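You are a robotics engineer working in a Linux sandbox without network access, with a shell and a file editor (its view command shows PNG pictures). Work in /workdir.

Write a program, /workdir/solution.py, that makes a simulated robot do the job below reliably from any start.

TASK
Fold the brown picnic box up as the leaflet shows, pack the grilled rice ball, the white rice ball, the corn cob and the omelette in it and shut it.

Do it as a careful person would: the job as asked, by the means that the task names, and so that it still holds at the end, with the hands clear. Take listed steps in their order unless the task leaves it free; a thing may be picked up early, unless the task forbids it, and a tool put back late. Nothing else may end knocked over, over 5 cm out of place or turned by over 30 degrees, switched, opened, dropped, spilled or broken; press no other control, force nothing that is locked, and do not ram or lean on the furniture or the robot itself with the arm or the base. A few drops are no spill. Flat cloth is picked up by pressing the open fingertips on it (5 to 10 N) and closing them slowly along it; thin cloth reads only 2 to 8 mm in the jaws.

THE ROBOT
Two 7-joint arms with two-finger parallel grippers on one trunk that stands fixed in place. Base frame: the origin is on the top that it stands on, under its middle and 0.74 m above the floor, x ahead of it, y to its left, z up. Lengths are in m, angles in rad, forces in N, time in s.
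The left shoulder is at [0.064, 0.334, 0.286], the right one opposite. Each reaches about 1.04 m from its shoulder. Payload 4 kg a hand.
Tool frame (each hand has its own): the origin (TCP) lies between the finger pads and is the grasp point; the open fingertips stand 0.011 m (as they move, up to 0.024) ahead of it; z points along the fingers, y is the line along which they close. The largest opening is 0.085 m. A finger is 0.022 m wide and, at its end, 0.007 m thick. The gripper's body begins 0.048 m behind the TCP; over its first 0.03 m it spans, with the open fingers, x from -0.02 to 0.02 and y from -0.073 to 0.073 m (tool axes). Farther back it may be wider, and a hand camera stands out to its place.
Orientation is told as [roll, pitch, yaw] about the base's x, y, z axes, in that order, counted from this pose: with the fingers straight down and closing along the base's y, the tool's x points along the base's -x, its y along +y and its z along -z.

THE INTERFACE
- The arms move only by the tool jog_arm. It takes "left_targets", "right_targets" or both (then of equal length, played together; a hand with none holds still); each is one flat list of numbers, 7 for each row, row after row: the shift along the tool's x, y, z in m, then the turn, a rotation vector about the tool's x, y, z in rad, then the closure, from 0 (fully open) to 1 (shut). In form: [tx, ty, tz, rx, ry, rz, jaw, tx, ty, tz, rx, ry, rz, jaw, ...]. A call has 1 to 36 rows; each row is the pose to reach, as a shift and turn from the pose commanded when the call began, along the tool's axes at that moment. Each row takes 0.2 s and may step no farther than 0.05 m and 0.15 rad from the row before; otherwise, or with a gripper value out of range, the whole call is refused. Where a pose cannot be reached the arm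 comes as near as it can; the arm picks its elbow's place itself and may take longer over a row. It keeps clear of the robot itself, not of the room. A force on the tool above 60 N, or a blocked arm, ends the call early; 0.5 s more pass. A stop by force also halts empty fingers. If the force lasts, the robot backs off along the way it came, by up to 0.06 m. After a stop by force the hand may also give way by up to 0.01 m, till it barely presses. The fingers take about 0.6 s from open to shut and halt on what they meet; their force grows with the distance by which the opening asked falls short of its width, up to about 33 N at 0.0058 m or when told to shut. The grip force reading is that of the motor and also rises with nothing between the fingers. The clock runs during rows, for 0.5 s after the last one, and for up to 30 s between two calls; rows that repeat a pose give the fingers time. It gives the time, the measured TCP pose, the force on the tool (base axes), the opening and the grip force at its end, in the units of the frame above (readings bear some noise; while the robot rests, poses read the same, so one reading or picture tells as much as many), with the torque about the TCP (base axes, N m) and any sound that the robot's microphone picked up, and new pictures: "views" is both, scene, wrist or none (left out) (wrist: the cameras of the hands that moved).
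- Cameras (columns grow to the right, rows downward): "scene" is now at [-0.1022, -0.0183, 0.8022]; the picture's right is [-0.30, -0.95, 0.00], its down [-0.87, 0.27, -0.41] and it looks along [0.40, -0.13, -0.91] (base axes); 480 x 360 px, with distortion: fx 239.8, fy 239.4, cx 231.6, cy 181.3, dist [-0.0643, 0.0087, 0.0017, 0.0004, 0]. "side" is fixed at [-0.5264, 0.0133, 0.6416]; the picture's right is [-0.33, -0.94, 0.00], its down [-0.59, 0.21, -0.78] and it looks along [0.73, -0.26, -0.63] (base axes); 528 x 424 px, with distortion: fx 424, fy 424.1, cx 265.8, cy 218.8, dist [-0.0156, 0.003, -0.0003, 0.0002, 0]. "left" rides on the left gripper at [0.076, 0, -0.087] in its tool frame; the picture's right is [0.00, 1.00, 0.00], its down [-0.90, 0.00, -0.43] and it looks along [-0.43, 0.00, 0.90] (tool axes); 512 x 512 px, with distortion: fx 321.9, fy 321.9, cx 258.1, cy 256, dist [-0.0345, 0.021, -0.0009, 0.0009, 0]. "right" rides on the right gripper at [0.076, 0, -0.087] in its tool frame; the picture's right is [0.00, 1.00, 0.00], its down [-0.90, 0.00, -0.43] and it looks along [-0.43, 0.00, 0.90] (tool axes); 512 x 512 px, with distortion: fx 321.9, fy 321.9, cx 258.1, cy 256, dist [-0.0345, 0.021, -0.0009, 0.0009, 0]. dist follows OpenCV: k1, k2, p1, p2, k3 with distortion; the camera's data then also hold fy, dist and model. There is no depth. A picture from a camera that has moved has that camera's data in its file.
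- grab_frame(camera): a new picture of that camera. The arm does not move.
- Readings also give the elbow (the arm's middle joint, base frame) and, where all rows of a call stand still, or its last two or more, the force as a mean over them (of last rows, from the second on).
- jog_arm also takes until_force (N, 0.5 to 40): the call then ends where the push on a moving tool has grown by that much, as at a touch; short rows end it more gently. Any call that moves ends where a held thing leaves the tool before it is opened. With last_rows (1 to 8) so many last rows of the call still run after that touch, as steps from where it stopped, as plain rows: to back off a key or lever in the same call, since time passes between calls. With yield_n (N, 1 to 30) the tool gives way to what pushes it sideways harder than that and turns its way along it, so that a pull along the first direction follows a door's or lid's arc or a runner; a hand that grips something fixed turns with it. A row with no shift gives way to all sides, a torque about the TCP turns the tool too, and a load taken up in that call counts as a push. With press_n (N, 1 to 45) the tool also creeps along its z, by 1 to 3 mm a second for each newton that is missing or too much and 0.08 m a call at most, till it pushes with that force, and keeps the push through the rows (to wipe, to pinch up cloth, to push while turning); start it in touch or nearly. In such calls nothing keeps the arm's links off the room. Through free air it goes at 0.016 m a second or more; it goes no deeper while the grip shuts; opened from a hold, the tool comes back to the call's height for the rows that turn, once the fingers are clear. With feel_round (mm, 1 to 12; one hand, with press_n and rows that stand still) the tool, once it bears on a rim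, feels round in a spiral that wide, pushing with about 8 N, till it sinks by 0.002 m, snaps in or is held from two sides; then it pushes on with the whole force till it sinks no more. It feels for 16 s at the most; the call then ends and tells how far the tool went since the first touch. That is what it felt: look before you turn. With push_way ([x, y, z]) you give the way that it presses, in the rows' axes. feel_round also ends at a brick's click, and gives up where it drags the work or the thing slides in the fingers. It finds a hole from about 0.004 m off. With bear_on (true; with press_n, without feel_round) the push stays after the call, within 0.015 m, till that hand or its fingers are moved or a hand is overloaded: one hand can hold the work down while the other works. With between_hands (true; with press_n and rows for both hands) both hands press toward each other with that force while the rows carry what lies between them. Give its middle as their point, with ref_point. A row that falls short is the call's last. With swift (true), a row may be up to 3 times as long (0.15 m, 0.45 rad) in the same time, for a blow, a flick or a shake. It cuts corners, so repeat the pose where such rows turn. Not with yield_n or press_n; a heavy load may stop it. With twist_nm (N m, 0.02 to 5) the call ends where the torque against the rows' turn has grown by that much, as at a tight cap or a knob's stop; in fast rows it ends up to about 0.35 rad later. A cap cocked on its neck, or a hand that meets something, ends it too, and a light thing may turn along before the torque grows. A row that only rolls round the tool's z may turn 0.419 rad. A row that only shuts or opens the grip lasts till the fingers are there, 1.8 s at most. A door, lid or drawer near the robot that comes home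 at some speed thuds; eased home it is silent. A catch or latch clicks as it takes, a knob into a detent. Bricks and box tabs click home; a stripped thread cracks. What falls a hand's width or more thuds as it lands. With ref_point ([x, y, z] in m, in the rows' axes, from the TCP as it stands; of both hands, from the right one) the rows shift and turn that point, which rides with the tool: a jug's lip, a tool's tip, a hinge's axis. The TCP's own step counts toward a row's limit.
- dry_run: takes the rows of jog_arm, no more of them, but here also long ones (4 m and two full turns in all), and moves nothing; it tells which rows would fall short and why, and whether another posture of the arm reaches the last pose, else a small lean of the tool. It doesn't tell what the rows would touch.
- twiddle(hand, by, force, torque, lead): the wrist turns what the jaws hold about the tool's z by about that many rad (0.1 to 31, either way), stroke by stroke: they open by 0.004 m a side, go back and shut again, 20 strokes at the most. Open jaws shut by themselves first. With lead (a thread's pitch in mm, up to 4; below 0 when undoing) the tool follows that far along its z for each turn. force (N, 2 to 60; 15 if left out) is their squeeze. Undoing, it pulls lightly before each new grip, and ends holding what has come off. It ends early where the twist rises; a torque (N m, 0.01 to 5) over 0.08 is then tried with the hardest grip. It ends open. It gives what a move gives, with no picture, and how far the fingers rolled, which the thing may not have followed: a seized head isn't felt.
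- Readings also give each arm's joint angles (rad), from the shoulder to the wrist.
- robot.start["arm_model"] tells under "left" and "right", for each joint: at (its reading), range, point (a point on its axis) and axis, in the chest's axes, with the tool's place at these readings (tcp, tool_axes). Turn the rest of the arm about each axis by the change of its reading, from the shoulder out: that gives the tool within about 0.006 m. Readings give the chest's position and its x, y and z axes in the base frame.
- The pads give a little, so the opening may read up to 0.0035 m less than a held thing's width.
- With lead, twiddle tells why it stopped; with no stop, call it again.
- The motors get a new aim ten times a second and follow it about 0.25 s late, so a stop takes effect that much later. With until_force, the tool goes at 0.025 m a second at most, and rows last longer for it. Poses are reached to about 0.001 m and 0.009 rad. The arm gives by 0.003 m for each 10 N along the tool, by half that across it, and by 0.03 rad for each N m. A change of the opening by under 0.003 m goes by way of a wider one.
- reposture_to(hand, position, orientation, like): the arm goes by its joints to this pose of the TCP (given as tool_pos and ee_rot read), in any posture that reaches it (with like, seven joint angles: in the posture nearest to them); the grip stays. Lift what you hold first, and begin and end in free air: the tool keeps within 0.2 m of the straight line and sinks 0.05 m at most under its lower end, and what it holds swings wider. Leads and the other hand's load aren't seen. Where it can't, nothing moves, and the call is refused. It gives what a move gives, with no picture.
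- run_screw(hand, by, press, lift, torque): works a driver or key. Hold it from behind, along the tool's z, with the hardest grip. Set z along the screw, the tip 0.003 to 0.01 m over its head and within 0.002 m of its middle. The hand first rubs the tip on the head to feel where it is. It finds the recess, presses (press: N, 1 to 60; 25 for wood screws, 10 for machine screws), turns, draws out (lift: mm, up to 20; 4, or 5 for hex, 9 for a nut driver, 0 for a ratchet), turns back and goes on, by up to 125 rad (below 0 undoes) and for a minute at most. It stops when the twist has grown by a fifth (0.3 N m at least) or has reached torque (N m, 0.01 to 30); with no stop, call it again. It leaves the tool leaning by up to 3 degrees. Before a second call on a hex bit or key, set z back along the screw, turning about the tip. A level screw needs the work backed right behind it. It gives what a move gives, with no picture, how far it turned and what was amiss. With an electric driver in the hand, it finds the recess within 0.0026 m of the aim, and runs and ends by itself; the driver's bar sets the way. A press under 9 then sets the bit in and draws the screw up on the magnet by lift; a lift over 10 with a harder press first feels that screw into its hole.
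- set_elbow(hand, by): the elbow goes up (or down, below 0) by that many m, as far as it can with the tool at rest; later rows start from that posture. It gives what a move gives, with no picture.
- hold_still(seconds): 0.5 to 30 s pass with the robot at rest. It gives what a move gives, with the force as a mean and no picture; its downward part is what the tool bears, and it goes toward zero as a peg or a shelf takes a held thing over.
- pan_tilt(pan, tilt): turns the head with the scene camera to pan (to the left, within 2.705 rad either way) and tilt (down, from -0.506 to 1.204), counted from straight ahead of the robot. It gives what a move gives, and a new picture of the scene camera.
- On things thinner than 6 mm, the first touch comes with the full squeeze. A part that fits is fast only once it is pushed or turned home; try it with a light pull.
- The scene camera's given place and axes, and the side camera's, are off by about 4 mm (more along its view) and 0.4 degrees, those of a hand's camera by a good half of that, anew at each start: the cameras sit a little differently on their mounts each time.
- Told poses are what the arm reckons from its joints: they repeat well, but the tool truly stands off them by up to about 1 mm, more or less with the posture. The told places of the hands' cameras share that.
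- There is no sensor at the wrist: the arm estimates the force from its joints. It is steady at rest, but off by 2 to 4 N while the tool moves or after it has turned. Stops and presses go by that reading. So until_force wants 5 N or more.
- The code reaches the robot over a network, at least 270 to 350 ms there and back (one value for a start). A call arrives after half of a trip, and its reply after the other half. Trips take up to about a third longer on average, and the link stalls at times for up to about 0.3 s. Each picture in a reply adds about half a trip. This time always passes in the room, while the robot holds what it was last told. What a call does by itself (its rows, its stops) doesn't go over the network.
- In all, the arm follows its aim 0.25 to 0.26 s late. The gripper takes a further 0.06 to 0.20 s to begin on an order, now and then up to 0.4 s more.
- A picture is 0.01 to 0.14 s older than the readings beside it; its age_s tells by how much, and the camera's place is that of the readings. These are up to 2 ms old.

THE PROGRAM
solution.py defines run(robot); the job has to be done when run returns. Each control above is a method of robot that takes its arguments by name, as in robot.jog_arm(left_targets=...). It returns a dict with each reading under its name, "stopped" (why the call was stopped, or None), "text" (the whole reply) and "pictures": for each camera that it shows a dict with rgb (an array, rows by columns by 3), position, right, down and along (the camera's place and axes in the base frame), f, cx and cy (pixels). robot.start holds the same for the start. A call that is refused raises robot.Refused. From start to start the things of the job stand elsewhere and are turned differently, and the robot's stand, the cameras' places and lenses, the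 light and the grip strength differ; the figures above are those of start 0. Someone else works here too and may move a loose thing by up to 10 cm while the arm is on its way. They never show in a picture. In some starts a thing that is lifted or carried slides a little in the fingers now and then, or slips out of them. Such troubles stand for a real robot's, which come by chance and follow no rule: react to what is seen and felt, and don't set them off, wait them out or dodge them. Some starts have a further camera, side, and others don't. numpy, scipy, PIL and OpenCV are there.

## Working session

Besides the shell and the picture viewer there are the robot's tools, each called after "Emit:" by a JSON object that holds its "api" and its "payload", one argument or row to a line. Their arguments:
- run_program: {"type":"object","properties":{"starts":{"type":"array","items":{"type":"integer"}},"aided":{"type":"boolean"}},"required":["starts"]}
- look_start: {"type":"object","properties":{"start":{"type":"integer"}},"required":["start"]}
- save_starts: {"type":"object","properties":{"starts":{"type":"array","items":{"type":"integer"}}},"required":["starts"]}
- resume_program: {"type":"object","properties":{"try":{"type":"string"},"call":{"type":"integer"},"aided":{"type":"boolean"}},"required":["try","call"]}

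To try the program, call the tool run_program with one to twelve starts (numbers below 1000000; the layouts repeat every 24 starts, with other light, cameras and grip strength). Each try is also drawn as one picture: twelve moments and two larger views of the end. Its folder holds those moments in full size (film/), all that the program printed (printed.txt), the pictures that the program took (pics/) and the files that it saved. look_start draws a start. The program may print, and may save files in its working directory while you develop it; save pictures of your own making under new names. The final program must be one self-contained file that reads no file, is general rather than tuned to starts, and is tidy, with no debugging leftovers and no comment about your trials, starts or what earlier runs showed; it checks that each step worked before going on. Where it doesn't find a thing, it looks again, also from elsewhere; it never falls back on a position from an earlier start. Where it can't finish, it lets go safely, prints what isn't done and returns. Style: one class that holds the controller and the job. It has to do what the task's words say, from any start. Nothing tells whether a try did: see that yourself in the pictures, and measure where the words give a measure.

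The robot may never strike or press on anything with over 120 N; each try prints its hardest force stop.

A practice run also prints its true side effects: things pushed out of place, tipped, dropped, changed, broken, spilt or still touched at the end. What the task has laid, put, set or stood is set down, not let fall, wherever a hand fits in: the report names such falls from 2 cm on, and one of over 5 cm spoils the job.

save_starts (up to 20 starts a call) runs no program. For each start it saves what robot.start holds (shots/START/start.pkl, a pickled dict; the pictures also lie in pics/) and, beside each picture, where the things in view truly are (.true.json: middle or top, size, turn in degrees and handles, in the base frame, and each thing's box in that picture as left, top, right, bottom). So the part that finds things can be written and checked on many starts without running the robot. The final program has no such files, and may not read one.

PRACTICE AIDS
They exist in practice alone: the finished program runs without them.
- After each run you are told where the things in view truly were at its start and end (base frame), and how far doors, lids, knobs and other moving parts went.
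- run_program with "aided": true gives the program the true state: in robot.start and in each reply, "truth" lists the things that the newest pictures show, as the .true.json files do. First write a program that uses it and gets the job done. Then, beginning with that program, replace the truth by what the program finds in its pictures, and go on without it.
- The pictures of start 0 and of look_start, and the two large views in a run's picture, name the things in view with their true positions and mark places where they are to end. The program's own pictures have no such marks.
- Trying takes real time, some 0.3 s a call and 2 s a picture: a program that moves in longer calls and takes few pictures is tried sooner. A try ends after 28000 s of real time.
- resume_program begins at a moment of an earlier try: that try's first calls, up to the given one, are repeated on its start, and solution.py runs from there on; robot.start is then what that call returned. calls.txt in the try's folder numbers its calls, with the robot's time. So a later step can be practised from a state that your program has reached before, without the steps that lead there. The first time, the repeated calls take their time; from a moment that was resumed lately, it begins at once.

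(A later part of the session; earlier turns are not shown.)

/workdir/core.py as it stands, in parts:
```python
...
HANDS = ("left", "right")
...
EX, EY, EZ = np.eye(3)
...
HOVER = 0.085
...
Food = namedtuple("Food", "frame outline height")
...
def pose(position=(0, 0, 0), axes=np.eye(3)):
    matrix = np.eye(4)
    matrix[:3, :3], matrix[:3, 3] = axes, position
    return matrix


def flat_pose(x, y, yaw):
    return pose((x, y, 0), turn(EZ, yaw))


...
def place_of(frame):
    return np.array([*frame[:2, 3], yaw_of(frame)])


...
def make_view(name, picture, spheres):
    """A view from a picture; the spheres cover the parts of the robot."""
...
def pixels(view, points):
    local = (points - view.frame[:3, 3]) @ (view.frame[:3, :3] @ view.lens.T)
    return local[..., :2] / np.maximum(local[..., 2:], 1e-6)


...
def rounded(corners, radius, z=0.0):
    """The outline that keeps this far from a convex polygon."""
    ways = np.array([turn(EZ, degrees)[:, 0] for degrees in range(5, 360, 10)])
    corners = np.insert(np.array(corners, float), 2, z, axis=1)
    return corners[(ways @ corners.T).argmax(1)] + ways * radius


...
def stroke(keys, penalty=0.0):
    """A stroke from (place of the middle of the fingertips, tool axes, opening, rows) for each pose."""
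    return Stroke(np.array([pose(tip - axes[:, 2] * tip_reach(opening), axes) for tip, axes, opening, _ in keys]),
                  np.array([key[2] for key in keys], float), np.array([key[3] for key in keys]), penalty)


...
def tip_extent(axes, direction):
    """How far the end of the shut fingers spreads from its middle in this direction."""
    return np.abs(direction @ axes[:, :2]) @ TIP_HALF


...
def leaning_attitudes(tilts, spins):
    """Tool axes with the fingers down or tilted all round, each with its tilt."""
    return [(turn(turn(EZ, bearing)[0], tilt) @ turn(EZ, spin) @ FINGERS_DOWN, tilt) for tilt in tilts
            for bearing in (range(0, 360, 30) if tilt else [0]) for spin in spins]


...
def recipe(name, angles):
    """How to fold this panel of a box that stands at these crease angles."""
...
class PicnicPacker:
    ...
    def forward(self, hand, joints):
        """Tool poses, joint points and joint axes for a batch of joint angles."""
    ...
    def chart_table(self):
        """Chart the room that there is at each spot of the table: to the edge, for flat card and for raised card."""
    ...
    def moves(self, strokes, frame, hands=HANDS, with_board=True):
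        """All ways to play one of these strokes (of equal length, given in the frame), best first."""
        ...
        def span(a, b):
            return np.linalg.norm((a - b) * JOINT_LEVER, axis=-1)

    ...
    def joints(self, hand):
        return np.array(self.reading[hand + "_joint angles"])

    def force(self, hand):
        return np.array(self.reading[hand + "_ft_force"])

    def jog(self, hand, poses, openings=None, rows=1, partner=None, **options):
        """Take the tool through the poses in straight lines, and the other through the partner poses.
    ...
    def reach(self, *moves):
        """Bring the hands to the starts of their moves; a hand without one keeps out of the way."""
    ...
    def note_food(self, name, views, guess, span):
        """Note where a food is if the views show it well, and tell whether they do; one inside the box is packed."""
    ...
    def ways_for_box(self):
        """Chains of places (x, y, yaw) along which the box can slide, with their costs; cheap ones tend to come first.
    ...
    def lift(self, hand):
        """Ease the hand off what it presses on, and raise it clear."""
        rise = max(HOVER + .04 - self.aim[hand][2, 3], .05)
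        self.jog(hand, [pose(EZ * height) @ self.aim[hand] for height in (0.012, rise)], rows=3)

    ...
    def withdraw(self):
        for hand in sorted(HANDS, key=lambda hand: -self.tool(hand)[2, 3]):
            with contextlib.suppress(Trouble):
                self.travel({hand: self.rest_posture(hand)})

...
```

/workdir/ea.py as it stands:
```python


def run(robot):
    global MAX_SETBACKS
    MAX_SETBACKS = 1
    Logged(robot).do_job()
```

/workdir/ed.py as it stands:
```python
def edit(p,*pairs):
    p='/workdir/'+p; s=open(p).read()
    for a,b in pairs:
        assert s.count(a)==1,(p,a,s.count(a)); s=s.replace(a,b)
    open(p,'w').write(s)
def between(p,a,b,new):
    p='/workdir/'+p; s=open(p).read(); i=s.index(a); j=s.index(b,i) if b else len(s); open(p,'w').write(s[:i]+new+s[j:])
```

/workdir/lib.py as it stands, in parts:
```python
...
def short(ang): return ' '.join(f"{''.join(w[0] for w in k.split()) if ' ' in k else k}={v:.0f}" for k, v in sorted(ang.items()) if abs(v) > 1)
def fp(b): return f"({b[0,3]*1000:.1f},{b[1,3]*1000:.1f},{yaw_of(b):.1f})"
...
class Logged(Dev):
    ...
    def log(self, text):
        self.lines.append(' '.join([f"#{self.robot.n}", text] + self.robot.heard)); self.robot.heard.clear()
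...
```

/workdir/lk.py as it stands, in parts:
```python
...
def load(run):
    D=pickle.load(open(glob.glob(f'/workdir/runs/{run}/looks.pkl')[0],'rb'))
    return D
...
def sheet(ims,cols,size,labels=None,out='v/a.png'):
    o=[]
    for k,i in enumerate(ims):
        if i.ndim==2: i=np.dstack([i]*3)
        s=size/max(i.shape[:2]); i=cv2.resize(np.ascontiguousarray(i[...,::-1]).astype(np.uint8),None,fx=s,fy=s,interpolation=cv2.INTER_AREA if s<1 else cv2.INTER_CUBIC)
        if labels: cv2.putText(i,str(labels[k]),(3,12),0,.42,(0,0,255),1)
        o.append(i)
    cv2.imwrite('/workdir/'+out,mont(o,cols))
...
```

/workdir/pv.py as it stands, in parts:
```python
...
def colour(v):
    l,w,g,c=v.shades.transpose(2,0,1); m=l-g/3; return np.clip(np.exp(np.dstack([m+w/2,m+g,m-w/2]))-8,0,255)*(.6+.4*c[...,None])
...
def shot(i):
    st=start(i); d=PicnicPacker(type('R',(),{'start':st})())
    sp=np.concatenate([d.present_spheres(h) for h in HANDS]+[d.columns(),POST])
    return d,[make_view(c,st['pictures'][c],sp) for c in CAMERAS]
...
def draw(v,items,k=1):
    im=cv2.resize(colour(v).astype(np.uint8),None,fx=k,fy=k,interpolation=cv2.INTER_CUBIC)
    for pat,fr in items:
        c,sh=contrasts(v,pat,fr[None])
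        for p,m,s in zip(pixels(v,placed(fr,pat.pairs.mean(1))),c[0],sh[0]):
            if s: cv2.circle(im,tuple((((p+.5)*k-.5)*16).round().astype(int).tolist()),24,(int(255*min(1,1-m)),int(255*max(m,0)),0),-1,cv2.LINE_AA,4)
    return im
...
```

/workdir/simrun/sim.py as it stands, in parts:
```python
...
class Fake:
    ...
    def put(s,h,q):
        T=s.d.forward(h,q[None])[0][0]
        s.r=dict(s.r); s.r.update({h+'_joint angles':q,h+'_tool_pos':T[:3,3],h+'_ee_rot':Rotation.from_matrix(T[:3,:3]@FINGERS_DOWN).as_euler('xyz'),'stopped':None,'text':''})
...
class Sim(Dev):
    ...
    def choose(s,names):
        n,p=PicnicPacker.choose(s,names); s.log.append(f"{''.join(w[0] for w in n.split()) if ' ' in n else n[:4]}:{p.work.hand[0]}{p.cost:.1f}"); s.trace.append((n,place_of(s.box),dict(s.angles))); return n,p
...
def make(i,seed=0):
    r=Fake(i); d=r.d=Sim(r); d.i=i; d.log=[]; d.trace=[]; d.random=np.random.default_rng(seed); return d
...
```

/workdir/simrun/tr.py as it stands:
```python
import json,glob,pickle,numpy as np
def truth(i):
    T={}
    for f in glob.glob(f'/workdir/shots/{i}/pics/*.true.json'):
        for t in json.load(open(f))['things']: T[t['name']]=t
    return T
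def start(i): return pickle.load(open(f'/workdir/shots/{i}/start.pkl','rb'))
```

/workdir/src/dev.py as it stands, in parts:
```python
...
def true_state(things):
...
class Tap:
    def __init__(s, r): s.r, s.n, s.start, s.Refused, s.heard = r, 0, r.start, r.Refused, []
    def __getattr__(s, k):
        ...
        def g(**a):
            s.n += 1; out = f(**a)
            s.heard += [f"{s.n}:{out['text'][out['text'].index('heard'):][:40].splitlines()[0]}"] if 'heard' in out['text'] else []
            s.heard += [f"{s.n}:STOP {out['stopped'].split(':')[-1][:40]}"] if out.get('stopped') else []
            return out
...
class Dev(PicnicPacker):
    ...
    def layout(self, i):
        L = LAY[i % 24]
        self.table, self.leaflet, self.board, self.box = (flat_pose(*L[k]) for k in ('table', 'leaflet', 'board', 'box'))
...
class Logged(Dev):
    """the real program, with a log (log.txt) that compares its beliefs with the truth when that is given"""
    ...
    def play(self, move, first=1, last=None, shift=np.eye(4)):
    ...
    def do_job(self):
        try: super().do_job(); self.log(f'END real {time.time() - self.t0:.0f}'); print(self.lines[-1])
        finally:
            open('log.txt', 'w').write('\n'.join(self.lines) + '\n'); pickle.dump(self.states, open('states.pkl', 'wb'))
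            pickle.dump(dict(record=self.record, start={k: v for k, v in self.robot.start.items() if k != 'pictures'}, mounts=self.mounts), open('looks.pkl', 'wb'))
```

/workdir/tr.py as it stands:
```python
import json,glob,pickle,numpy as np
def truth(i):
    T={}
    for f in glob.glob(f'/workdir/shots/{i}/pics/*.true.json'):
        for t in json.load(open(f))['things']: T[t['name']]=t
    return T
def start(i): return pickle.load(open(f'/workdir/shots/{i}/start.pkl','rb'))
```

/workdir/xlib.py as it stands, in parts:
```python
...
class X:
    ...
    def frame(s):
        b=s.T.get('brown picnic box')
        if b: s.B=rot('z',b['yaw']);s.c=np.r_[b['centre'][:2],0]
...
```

```bash
cd /workdir && python - <<'E'
from ed import *
edit('src/dev.py',
("def __init__(s, r): s.r, s.n, s.start, s.Refused, s.heard = r, 0, r.start, r.Refused, []",
 "def __init__(s, r): s.r, s.n, s.start, s.Refused, s.heard, s.trace = r, 0, r.start, r.Refused, [], []"),
("            s.n += 1; out = f(**a)\n",
 """            s.n += 1; fr, who = sys._getframe(1), []
            while fr: who.append(fr.f_code.co_name); me = fr.f_locals.get('self') if len(who) == 1 else me; fr = fr.f_back
            s.trace.append(dict(n=s.n, k=k, a=a, who=who[:5], aim=dict(getattr(me, 'aim', {})), box=getattr(me, 'box', None))); out = f(**a)
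            s.trace[-1].update(out={x: v for x, v in out.items() if x not in ('pictures', 'truth', 'text')}, text=out.get('text', '')[:500], true=true_state(out.get('truth', []))[:2])
"""),
("pickle.dump(self.states, open('states.pkl', 'wb'))", "pickle.dump(self.states, open('states.pkl', 'wb')); pickle.dump(self.robot.trace, open('trace.pkl', 'wb'))"))
E
cat > e11.py <<'E'
def run(robot):
    P = Logged(robot); P.layout(3); P.chart_table()
    try:
      P.withdraw()
      for h, x, y, tilt in (('left', .2, .55, 0), ('left', .19, .08, 33), ('left', .05, .72, 48), ('right', .2, .05, 0), ('right', .2, .3, 33), ('right', .2, .5, 33)):
        S = [stroke([(np.array([x, y, z + tip_extent(a, EZ)]), a, 0, 3) for z in (HOVER, 0)]) for a, _ in leaning_attitudes((tilt,), range(0, 360, 45))]
        ms = P.moves(S, np.eye(4), [h])
        if not ms: print('none', x, y); continue
        m = ms[0]; P.reach(m); P.play(m); c = m.stroke.poses[1]; F0 = P.force(h); line = []
        for d in np.arange(.004, .05, .004):
            st = P.jog(h, [pose(-EZ * d) @ c] * 2, rows=2); line.append(f"{d*1000:.0f}:{P.force(h)[2]:.0f}")
            if st: line.append(st[:60]); break
            if 14 < P.force(h)[2] and 'L' not in line:
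                line.append('L')
                for e in (EX, EY): P.jog(h, [pose(-EZ * d + e * .004) @ c] * 2, rows=2)
            if P.force(h)[2] > (40 if tilt < 40 else 32): break
        print(h, x, y, tilt, *line); P.lift(h)
    finally: pickle.dump(P.robot.trace, open('trace.pkl', 'wb'))
E
./mk e11.py
```

```text
(no output)
```

Emit:
{"api": "run_program", "payload": {
  "starts": [3],
  "aided": true
}}

```text
start 3: the program ran to its end; ended at 158 s after 85 calls; force stops 0; side effects: none; picture: runs/062_start3/film.png
truly, at the start (base frame, m): brown picnic box middle [0.035, 0.18, 0.002], turned 0.0 degrees; grilled rice ball middle [0.115, -0.154, 0.025], turned -41.0 degrees; brown picnic box inside top [0.035, 0.181, 0.003], turned 0.0 degrees; white rice ball middle [0.27, -0.104, 0.025], turned -79.0 degrees; corn cob middle [0.189, -0.131, 0.026], turned -71.0 degrees; omelette middle [0.342, -0.079, 0.023], turned -65.0 degrees; leaflet middle [0.419, 0.227, 0.133], turned -99.0 degrees; purple wipes tub middle [0.34, -0.56, 0.286], turned 160.0 degrees; pale serving board middle [0.226, -0.119, 0.006], turned -71.0 degrees
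truly, at the end (base frame, m): brown picnic box middle [0.035, 0.18, 0.002], turned 0.0 degrees; grilled rice ball middle [0.115, -0.154, 0.025], turned -41.0 degrees; brown picnic box inside top [0.035, 0.181, 0.003], turned 0.0 degrees; white rice ball middle [0.27, -0.104, 0.025], turned -79.0 degrees; corn cob middle [0.189, -0.131, 0.026], turned -71.0 degrees; omelette middle [0.342, -0.079, 0.023], turned -65.0 degrees; brown picnic box right lid wing middle [0.137, 0.402, 0.002], turned to 0.0 degrees (shut 90.0, open 0.0); brown picnic box lid flap middle [0.035, 0.501, 0.002], turned to 0.0 degrees (shut 90.0, open 0.0); brown picnic box lid middle [0.035, 0.399, 0.002], turned to 0.0 degrees (shut 90.0, open 0.0); brown picnic box right back ear middle [0.147, 0.291, 0.002], turned to 0.0 degrees (shut 90.0, open 0.0); brown picnic box back wall middle [0.035, 0.292, 0.002], turned to -0.0 degrees (shut 90.0, open 0.0); brown picnic box left lid wing middle [-0.066, 0.402, 0.002], turned to 0.0 degrees (shut 90.0, open 0.0); leaflet middle [0.419, 0.227, 0.133], turned -99.0 degrees; brown picnic box right side middle [0.148, 0.18, 0.002], turned to 0.0 degrees (shut 90.0, open 0.0); brown picnic box left back ear middle [-0.077, 0.292, 0.002], turned to 0.0 degrees (shut 90.0, open 0.0); brown picnic box left side middle [-0.077, 0.18, 0.002], turned to -0.0 degrees (shut 90.0, open 0.0)
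truly, parts that move: brown picnic box right lid wing turns from 90 (shut) to 0 (open) degrees: 0 at the start, 0 to 0 on the way, 0 at the end; brown picnic box lid flap turns from 90 (shut) to 0 (open) degrees: 0 at the start, 0 to 0 on the way, 0 at the end; brown picnic box lid turns from 90 (shut) to 0 (open) degrees: 0 at the start, 0 to 0 on the way, 0 at the end; brown picnic box right back ear turns from 90 (shut) to 0 (open) degrees: 0 at the start, 0 to 0 on the way, 0 at the end; brown picnic box left lid wing turns from 90 (shut) to 0 (open) degrees: 0 at the start, 0 to 0 on the way, 0 at the end; brown picnic box back wall turns from 90 (shut) to 0 (open) degrees: -0 at the start, -0 to -0 on the way, -0 at the end; brown picnic box right side turns from 90 (shut) to 0 (open) degrees: 0 at the start, 0 to 0 on the way, 0 at the end; brown picnic box left back ear turns from 90 (shut) to 0 (open) degrees: 0 at the start, 0 to 0 on the way, 0 at the end
left 0.2 0.55 0 4:14 8:26 L 12:37 16:48
left 0.19 0.08 33 4:12 8:24 L 12:34 16:45
left 0.05 0.72 48 4:15 L 8:26 12:34
right 0.2 0.05 0 4:11 8:21 L 12:29 16:38 20:48
right 0.2 0.3 33 4:7 8:14 12:20 L 16:24 20:31 24:37 28:44
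right 0.2 0.5 33 4:5 8:8 12:11 16:17 L 20:17 24:22 28:26 32:30 36:35 40:39 44:1 stopped in row 4 (right hand): the arm was blocked (hand on
```

```bash
cd /workdir && export OMP_NUM_THREADS=1 OPENBLAS_NUM_THREADS=1; cat > t15.py <<'E'
from pv import *
T=pickle.load(open('runs/062_start3/trace.pkl','rb')); d,_=shot(3)
print(T[-2]['text'][:400])
A=[];B=[];W=[]
for t,nx in zip(T,T[1:]):
    if t['k']!='jog_arm' or t['out']['stopped']: continue
    h=[x for x in HANDS if x+'_targets' in t['a']][0]; d.reading=t['out']; F=d.force(h); M=np.array(t['out'][h+'_moment'])
    if F[2]<5: continue
    tool=d.tool(h); now,pts,axes=d.forward(h,d.joints(h)[None]); J=np.concatenate([np.cross(axes[0],now[0,:3,3]-pts[0]),axes[0]],1)
    e=np.concatenate([tool[:3,3]-nx['aim'][h][:3,3],Rotation.from_matrix(tool[:3,:3]@nx['aim'][h][:3,:3].T).as_rotvec()])
    tau=J@np.concatenate([F,M]); A.append(J.T*tau); B.append(e); W.append((F,tau))
A=np.array(A);B=np.array(B);w=np.array([1,1,1,.3,.3,.3])
c=optimize.nnls((A*w[:,None]).reshape(-1,7),(B*w).ravel())[0]; print('compliance',c*1000)
G=np.array([[1,1,1,1,0,0,0],[0,0,0,0,1,1,1]]).T; c2=G@optimize.nnls((A*w[:,None]).reshape(-1,7)@G,(B*w).ravel())[0]; print(c2*1000)
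for a,b,(F,tau) in list(zip(A,B,W))[::3]: print(F.round(0),(b*1000).round(0),((a@c2-b)*1000).round(0),tau.round(0))
E
python t15.py
```

```text
clock: 155.2
left_tool_pos: [0.3316, 0.5143, 0.5365]
left_ee_rot: [-0.539, -0.031, 2.126]
left_ft_force: [-2.6, 0.7, 4.7]
left_mean force: [-0.27, 0.83, 4.27]
left_moment: [0.29, 0.07, -0.25]
left_gripper_width: 0.0
left_grip_force: 18.8
left_joint angles: [-0.541, -0.3, 0.028, 1.499, 0.028, 1.403, 1.597]
left_elbow: [-0.0492, 0.271, 0.6881]
right_tool_pos: [0.2084, 0.4935, 0.0243]
right_ee_rot: [
compliance [0.576 1.591 1.047 0.    1.674 3.552 5.156]
[1.292 1.292 1.292 1.292 2.344 2.344 2.344]
[-4. -2. 14.] [ 0.  0.  4.  2. -0. -4.] [-1.  0. -3. -1. -1.  3.] [-0. -3.  0.  1.  0.  1.  0.]
[ -1. -10.  28.] [ 0. -4.  8. -2.  0. -5.] [-1.  1. -6. -2.  0.  0.] [ 1. -5. -2.  4.  0.  2.  0.]
[-2. -2.  5.] [-0. -0.  0.  2. -0. -6.] [ 0.  1.  0. -0. -0.  4.] [ 0. -2.  0. -0.  1.  0.  0.]
[-6.  0. 24.] [-4.  0.  7. -2. 13. -5.] [-3.  0. -4.  2. -0. -6.] [ 2. -2. -6.  5. -2.  4.  0.]
[ 1.  1. 45.] [-0.  0. 15. -6.  7. -4.] [ -4.  -2. -10.   2.  -2.  -3.] [-0. -6. -8.  2. -3.  5.  0.]
[-7.  2. 13.] [-3. -0.  4. -0. 10.  2.] [-2.  1.  0.  2. -0.  5.] [-3. -2.  6.  1.  2.  3. -0.]
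[ 1. -0. 34.] [ 1.  0. 12.  0. 12.  2.] [-5.  2. -3.  6.  0.  2.] [ 0. -9.  8.  1.  4.  6. -0.]
[-5. -5. 21.] [-4. -0.  8.  1.  4.  6.] [ 2.  1. -5.  3. -4. -2.] [ 1. -6. -4.  1. -1.  1.  0.]
[-0. -9. 38.] [ 0.  0. 16. -1. -1.  4.] [ 2.  1. -9.  8. -8. -4.] [ -1. -12.  -3.   0.  -1.   3.   0.]
[ 3. -4. 14.] [ 1.  0.  7.  7. -2. -1.] [ 3.  3. -0.  6. -3. -2.] [-2. -8.  1. -2. -0. -1.  0.]
[  2. -12.  22.] [ 1. -1. 12.  5. -2.  0.] [ 3.  5. -2. 10. -4. -3.] [ -2. -11.   0.  -1.   0.  -1.   0.]
[  1. -14.  37.] [ 1.  3. 24. 23. -2.  3.] [ 3.  8. -5. 11. -4. -3.] [ -2. -20.  -0.  -5.  -0.  -2.   0.]
[ 1. -6. 11.] [ 0.  1. 12.  8. -1. -2.] [ 1.  2. -2.  4.  0.  1.] [-1. -8. -0. -2. -1.  1. -0.]
[  0. -10.  16.] [ 1.  1. 15. 11. -3. -1.] [ 0.  3. -1.  5.  2.  0.] [ -2. -11.  -0.  -3.  -1.   1.  -0.]
[ -0. -11.  26.] [ 1.  5. 27. 25. -5. -1.] [-1.  4. -3.  7.  3.  1.] [ -1. -19.  -1.  -7.  -2.   1.  -0.]
[ -2. -20.  39.] [ 1.  5. 39. 32. -4.  1.] [-2.  7. -4. 12.  4.  3.] [ -1. -27.  -2.  -9.  -3.   3.  -0.]
```

```bash
cd /workdir && export OMP_NUM_THREADS=1 OPENBLAS_NUM_THREADS=1; cat > t15.py <<'E'
from pv import *
T=pickle.load(open('runs/062_start3/trace.pkl','rb')); d,_=shot(3)
A=[];B=[];W=[];last=None
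for t,nx in zip(T,T[1:]):
    if t['k']!='jog_arm' or t['out']['stopped']: last=None; continue
    h=[x for x in HANDS if x+'_targets' in t['a']][0]; d.reading=t['out']; F=np.array(t['out'].get(h+'_mean force',d.force(h)))
    if F[2]<5: last=None; continue
    tool=d.tool(h); now,pts,axes=d.forward(h,d.joints(h)[None]); J=np.cross(axes[0],now[0,:3,3]-pts[0]); p=nx['aim'][h][:3,3]
    if last is not None:
        f=F-last[0]; z=tool[:3,2]
        A.append(np.stack([z*(z@f),f-z*(z@f),J[:4].T@J[:4]@f,J[4:].T@J[4:]@f],1)); B.append(last[1]-p); W.append(f)
    last=F,p
A=np.array(A);B=np.array(B)
c=optimize.nnls(A.reshape(-1,4),B.ravel())[0]; print('compliance',c*1000)
G=np.array([[1,1,0,0],[0,0,1,1]]).T; c2=G@optimize.nnls(A.reshape(-1,4)@G,B.ravel())[0]; print(c2*1000, np.std(A@c-B),np.std(A@c2-B))
for a,b,F in list(zip(A,B,W)): print(F.round(0),(b*1000).round(0),((a@c2)*1000).round(0),end=' | ')
E
python t15.py
```

```text
compliance [1.618 0.377 0.311 1.971]
[1.397 1.397 0.    0.   ] 0.006032626520288476 0.006812278632803699
[-0. -1. 12.] [0. 0. 4.] [-1. -1. 16.] | [-7.  0.  2.] [-4.  0.  0.] [-10.   1.   3.] | [11. -8.  1.] [ 4. -4.  0.] [ 15. -11.   1.] | [-4.  7.  9.] [0. 4. 4.] [-6. 10. 13.] | [-1. -1. 10.] [0. 0. 4.] [-1. -1. 15.] | [  4.   2. -42.] [   0.    0. -117.] [  5.   3. -59.] | [ 1.  0. 12.] [ 0. -0.  4.] [ 2.  1. 17.] | [-6. -1. -0.] [-4. -0.  0.] [-8. -2. -0.] | [  4. -10.   1.] [ 4. -4.  0.] [  6. -14.   2.] | [ 2. 11.  9.] [0. 4. 4.] [ 3. 15. 13.] | [ 1.  1. 11.] [ 0. -0.  4.] [ 1.  1. 15.] | [ 1. -2.  8.] [0. 0. 4.] [ 2. -2. 12.] | [-5.  1. -2.] [-4. -0.  0.] [-6.  1. -2.] | [ 6. -7.  3.] [ 4. -4. -0.] [  8. -10.   5.] | [-2.  5.  9.] [0. 4. 4.] [-3.  7. 13.] | [3. 0. 9.] [-0.  0.  4.] [ 4.  0. 12.] | [-1. -2. 10.] [0. 0. 4.] [-1. -3. 13.] | [-6. -1.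  0.] [-4. -0.  0.] [-8. -1.  1.] | [ 6. -5.  1.] [ 4. -4.  0.] [ 8. -7.  2.] | [0. 3. 7.] [0. 4. 4.] [0. 4. 9.] | [-1. -2.  9.] [0. 0. 4.] [-1. -3. 13.] | [-1. -2.  9.] [0. 0. 4.] [-1. -3. 13.] | [-0. -3.  6.] [0. 0. 4.] [-0. -4.  9.] | [-1. -3.  6.] [0. 0. 4.] [-1. -4.  9.] | [-4. -1.  2.] [-4.  0.  0.] [-5. -2.  2.] | [ 3. -3.  1.] [ 4. -4. -0.] [ 5. -4.  1.] | [0. 5. 2.] [0. 4. 4.] [0. 6. 3.] | [-0. -3.  6.] [0. 0. 4.] [-0. -4.  9.] | [-1. -3.  6.] [0. 0. 4.] [-2. -4.  9.] | [-1. -3.  7.] [ 0. -0.  4.] [-1. -5.  9.] | [-1. -2.  3.] [-0.  0.  4.] [-1. -3.  5.] | [-1. -3.  5.] [ 0. -0.  4.] [-2. -4.  7.] | [-2.  1.  0.] [-4.  0. -0.] [-3.  1.  0.] | [ 3. -0.  0.] [ 4. -4. -0.] [ 5. -1.  0.] | [1. 6. 1.] [-0.  4.  4.] [1. 8. 1.] | [-1. -3.  4.] [0. 0. 4.] [-1. -5.  6.] | [-1. -4.  4.] [ 0. -0.  4.] [-1. -5.  6.] | [-1. -4.  5.] [-0.  0.  4.] [-1. -5.  6.] | [-1. -4.  5.] [0. 0. 4.] [-1. -5.  6.] | [-0. -2.  4.] [ 0. -0.  4.] [-1. -2.  6.] | 
```

```bash
cd /workdir && export OMP_NUM_THREADS=1 OPENBLAS_NUM_THREADS=1; sed -i 's/if last is not None:/if last is not None and np.linalg.norm(last[1]-p)<.01:/; s/list(zip(A,B,W))/list(zip(A,B,W))[::3]/' t15.py; python t15.py
```

```text
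compliance [0.297 0.196 1.053 1.663]
[0.279 0.279 1.006 1.006] 0.0006008907245104727 0.0006278910906105598
[-0. -1. 12.] [0. 0. 4.] [0. 0. 4.] | [-4.  7.  9.] [0. 4. 4.] [-1.  5.  4.] | [-6. -1. -0.] [-4. -0.  0.] [-4. -0.  0.] | [ 1.  1. 11.] [ 0. -0.  4.] [ 0. -0.  4.] | [ 6. -7.  3.] [ 4. -4. -0.] [ 3. -4.  1.] | [-1. -2. 10.] [0. 0. 4.] [ 0. -0.  4.] | [0. 3. 7.] [0. 4. 4.] [0. 3. 4.] | [-0. -3.  6.] [0. 0. 4.] [0. 0. 4.] | [ 3. -3.  1.] [ 4. -4. -0.] [ 4. -2. -0.] | [-1. -3.  6.] [0. 0. 4.] [-1.  0.  4.] | [-1. -3.  5.] [ 0. -0.  4.] [-1.  0.  5.] | [1. 6. 1.] [-0.  4.  4.] [-0.  3.  3.] | [-1. -4.  5.] [-0.  0.  4.] [-0. -0.  4.] | 
```

```bash
cd /workdir && export OMP_NUM_THREADS=1 OPENBLAS_NUM_THREADS=1
cat plot.py; cat sim.py; grep "SHIFT\|^#[0-9]* [A-Z]* [0-9]" runs/061_start11/log.txt | cut -c1-150
```

```text
from lib import *
from mont import mont
import cv2
def draw(L, boxes=(), S=330, label=''):
    T=flat_pose(*L['table']); Ti=np.linalg.inv(T)
    im=np.full((int(.9*S),int(1.36*S),3),255,np.uint8)
    def px(p):
        p=placed(Ti,np.atleast_2d(p)); return np.stack([(.68-p[:,1])*S,(.45-p[:,0])*S],-1).round().astype(np.int32)
    def rect(F,a,b,c,th=1): cv2.polylines(im,[px(placed(F,[[a[0],a[1],0],[b[0],a[1],0],[b[0],b[1],0],[a[0],b[1],0]]))],True,c,th)
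    rect(T,(-.35,-.6),(.35,.6),(0,150,0))
    rect(flat_pose(*L['leaflet']),(-.21,0),(.21,.19),(200,0,0))
    rect(flat_pose(*L['board']),(-.05,-.16),(.05,.16),(0,150,200),2)
    for p in ((.064,.334,0),(.064,-.334,0)): cv2.circle(im,tuple(px(p)[0].tolist()),int(.05*S),(0,0,0),2)
    rect(np.eye(4),(-.1,-.03),(.075,.03),(0,0,0)); rect(np.eye(4),(-.042,-.042),(.042,.042),(0,0,0),2)
    for B,ang,c in [(flat_pose(*L['box']),{},(40,80,140))]+list(boxes):
        fr=panel_frames(ang)
        for n,p in PANELS.items(): cv2.polylines(im,[px(placed(B@fr[n],p.outline))],True,c,1)
    cv2.putText(im,label,(3,14),0,.5,(0,0,255),1)
    return im
if __name__=='__main__':
    cv2.imwrite('v/a.png',mont([draw(LAY[i],label=str(i),S=300) for i in range(24)],4))
"""offline kinematic run of the whole job: sim.py first last [seed]"""
from lib import *
import lib,sys
from tr import start,truth
class Fake:
    Refused=ZeroDivisionError
    def __init__(s,i): s.start=dict(start(i)); s.r=dict(s.start); s.calls=0
    def put(s,h,q):
        T=s.d.forward(h,q[None])[0][0]
        s.r=dict(s.r); s.r.update({h+'_joint angles':q,h+'_tool_pos':T[:3,3],h+'_ee_rot':Rotation.from_matrix(T[:3,:3]@FINGERS_DOWN).as_euler('xyz'),'stopped':None,'text':''})
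    def reposture_to(s,hand,like,**k): s.calls+=1; s.put(hand,np.array(like)); return s.r
    def hold_still(s,**k): s.calls+=1; return s.r
    def jog_arm(s,**k):
        s.calls+=1
        for h in HANDS:
            if h+'_targets' in k:
                q=np.array(s.r[h+'_joint angles'])[None]
                for row in np.reshape(k[h+'_targets'],(-1,7)):
                    q,ok=s.d.tracked(h,q,(s.d.aim[h]@pose(row[:3],Rotation.from_rotvec(row[3:6]).as_matrix()))[None])
                    if s.d.joint_room(h,q)[0]<-.04: s.d.log.append('LIMIT'); break
                s.put(h,q[0])
        return s.r
class Sim(Dev):
    def survey(s):
        s.layout(s.i); T=truth(s.i)
        for k,n in enumerate(FOODS):
            s.foods[n]=true_food(n,T[n]) if n in T else true_food(n,{'centre':placed(s.board,(0,(-.12,.04,-.04,.12)[k],0)),'yaw':yaw_of(s.board)+(30,-8,0,6)[k],'foot_top_z':(.012,.038)})
    def measure_box(s): pass
    def bear_on(s,*a): pass
    def press_down(s,*a): pass
    def check_fold(s,name,result):
        s.angles=result; s.box=flat_pose(*(place_of(s.box)+s.random.normal(size=3)*[.003,.003,.7]))
    def recover(s): s.log.append('RECOVER'); s.let_go()
    def withdraw(s): pass
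    def choose(s,names):
        n,p=PicnicPacker.choose(s,names); s.log.append(f"{''.join(w[0] for w in n.split()) if ' ' in n else n[:4]}:{p.work.hand[0]}{p.cost:.1f}"); s.trace.append((n,place_of(s.box),dict(s.angles))); return n,p
    def shift_box(s,way): s.log.append('>'); PicnicPacker.shift_box(s,way)
    fold=PicnicPacker.fold; pack=PicnicPacker.pack
    def look_at_food(s,name,hand): return True
    def check_packed(s,name,hand): f=s.foods.pop(name); s.packed[name]=f._replace(frame=np.linalg.inv(s.box)@f.frame)
    def check_grip(s,*a): pass
def make(i,seed=0):
    r=Fake(i); d=r.d=Sim(r); d.i=i; d.log=[]; d.trace=[]; d.random=np.random.default_rng(seed); return d
if __name__=='__main__':
  for i in eval(sys.argv[1]):
    t=time.time(); d=make(i,int(sys.argv[2]) if len(sys.argv)>2 else 0); d.do_job()
    print(i,' '.join(d.log),'| calls',d.robot.calls,'t',round(time.time()-t),flush=True)
    pickle.dump(d.trace,open(f'v/trace{i}.pkl','wb'))
#44 SHIFT 3 to (36.8,182.0,-7.4) t195
#57 RS 1.4 r(157,0)z(0.1,0.0)x(-1.0,0.0) l(-55,0)z(0.7,0.0)x(-0.5,-0.7) at(53.6,166.5,-9.2) t228
#80 SHIFT 3 to (7.9,179.1,-1.6) t315
#97 SHIFT 2 to (20.9,193.4,-5.7) t361
#110 LS 1.9 r(-157,0)z(-0.1,0.0)x(-1.0,0.0) l(10,-35)z(-0.5,0.3)x(0.9,0.1) at(19.8,193.7,-5.7) t387
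#139 LBE 1.4 r(-147,132)z(-0.0,0.5)x(-0.0,-0.9) l(35,-40)z(-0.3,0.2)x(0.7,-0.7) at(19.6,193.4,-5.7) t500
#155 SHIFT 3 to (19.9,179.8,-21.5) t554
#172 RBE 1.3 r(147,125)z(-0.0,0.2)x(-0.0,-1.0) l(-35,-40)z(0.3,0.2)x(-1.0,0.0) at(19.1,180.0,-21.6) t595
#196 SHIFT 2 to (18.0,194.8,-20.8) t655
#216 LFE 1.5 r(-147,-125)z(0.0,-0.2)x(-0.0,-1.0) l(35,190)z(-0.4,-0.6)x(0.1,-0.8) at(17.3,194.4,-20.7) t696
#262 SHIFT 3 to (74.2,180.2,-4.5) t816
#281 RFE 1.4 r(147,-118)z(0.0,0.0)x(-0.0,1.0) l(10,40)z(0.6,0.4)x(-0.8,0.1) at(74.5,180.0,-4.5) t853
#307 SHIFT 3 to (17.8,186.3,-17.0) t909
#330 SHIFT 2 to (32.0,172.3,-20.9) t974
#342 LFE 1.4 r(-147,-125)z(-0.0,-0.2)x(0.0,1.0) l(35,190)z(-0.4,-0.6)x(-0.9,0.1) at(32.1,172.3,-20.9) t1002
```

```bash
cd /workdir && export OMP_NUM_THREADS=1 OPENBLAS_NUM_THREADS=1; python - <<'E'
from ed import *
between('sim.py','    def measure_box(s): pass','    def choose(s,names):','''        s.table=s.table@pose((0,-.05*(s.i%24 in (4,5,13,18,21))*0,0))
    def measure_box(s,slack,*a):
        if s.tried:
            s.angles=recipe(s.tried,s.angles).result; s.box=flat_pose(*(place_of(s.box)+s.random.normal(size=3)*[.003,.003,.7])); s.pending.remove(s.tried); s.tried=None
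    def press_down(s,*a): pass
    def look(s,*a): return []
    def free_hands(s): s.log.append('TROUBLE'); PicnicPacker.free_hands(s)
''')
between('sim.py','    fold=PicnicPacker.fold','def make(i','''    def note_food(s,name,views,guess,span):
        if span[0]<.05: s.packed[name]=s.foods.pop(name)._replace(frame=np.linalg.inv(s.box)@guess); s.pending.remove(name)
        return True
    def check_grip(s,*a): pass
''')
edit('sim.py',("        s.layout(s.i); T=truth(s.i)\n","        if s.table is not None: return s.withdraw()\n        s.layout(s.i); T=truth(s.i)\n"),
("                s.put(h,q[0])\n","                s.put(h,q[0]); s.r[h+'_gripper_width']=(1-row[6])*.085\n"))
E
./mk ea.py; cat > t16.py <<'E'
from sim import *; import plot
S=pickle.load(open('runs/061_start11/states.pkl','rb')); print(list(S))
d=make(11); d.__dict__.update(S[363]); d.foods={n:Food(*f) for n,f in d.foods.items()}; d.chart_table()
print(fp(d.box),short(d.angles)); W=list(itertools.islice(d.ways_for_box(),4000)); print(len(W)); E=np.array([w[-1] for c,w in W]); print(E.min(0),E.max(0))
L={k:place_of(getattr(d,k)) for k in ('table','leaflet','board','box')}
cv2.imwrite('v/a.png',plot.draw(L,[(d.box,d.angles,(0,0,255))],S=600))
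E
python t16.py
```

```text
[44, 57, 80, 110, 139, 155, 172, 196, 216, 262, 281, 307, 342, 363, 395, 417]
(33.9,171.2,-20.3) lbe=90 lfe=89 ls=90 rbe=90 rfe=89 rs=90
168
[  0.006   0.143 -20.336] [ 0.132  0.185 23.664]
```

View /workdir/v/a.png

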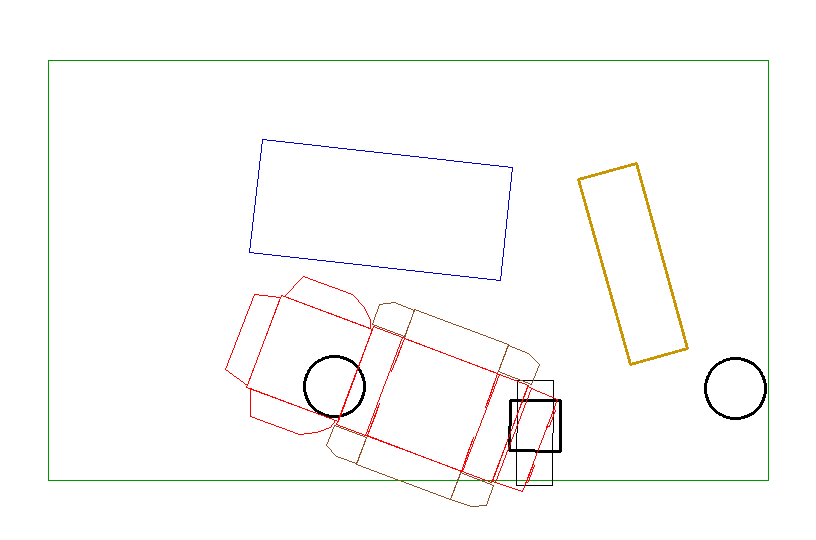

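```bash
cd /workdir && export OMP_NUM_THREADS=1 OPENBLAS_NUM_THREADS=1; cat > t17.py <<'E'
from pv import *
ims=[]
for i in (7,16,22):
    st=start(i); v=make_view('side',st['pictures']['side'],np.array([[0,0,9,.001]])); k=4
    im=cv2.resize(colour(v).astype(np.uint8),None,fx=k,fy=k,interpolation=cv2.INTER_CUBIC)
    for z,c in ((0,(255,0,0)),(.055,(0,255,0))):
        for p in pixels(v,rounded([[0,0]],.042,z)): cv2.circle(im,tuple((p*k).astype(int).tolist()),2,c,-1)
    u=(pixels(v,np.array([0,0,.06]))*k).astype(int); ims.append(im[max(u[1]-200,0):u[1]+200,u[0]-220:u[0]+220]); print(v.frame[:3,3])
sheet(ims,3,440)
E
python t17.py
```

```text
[-0.202  0.824  0.774]
[0.364 0.896 0.628]
[ 0.886 -0.011  0.636]
```

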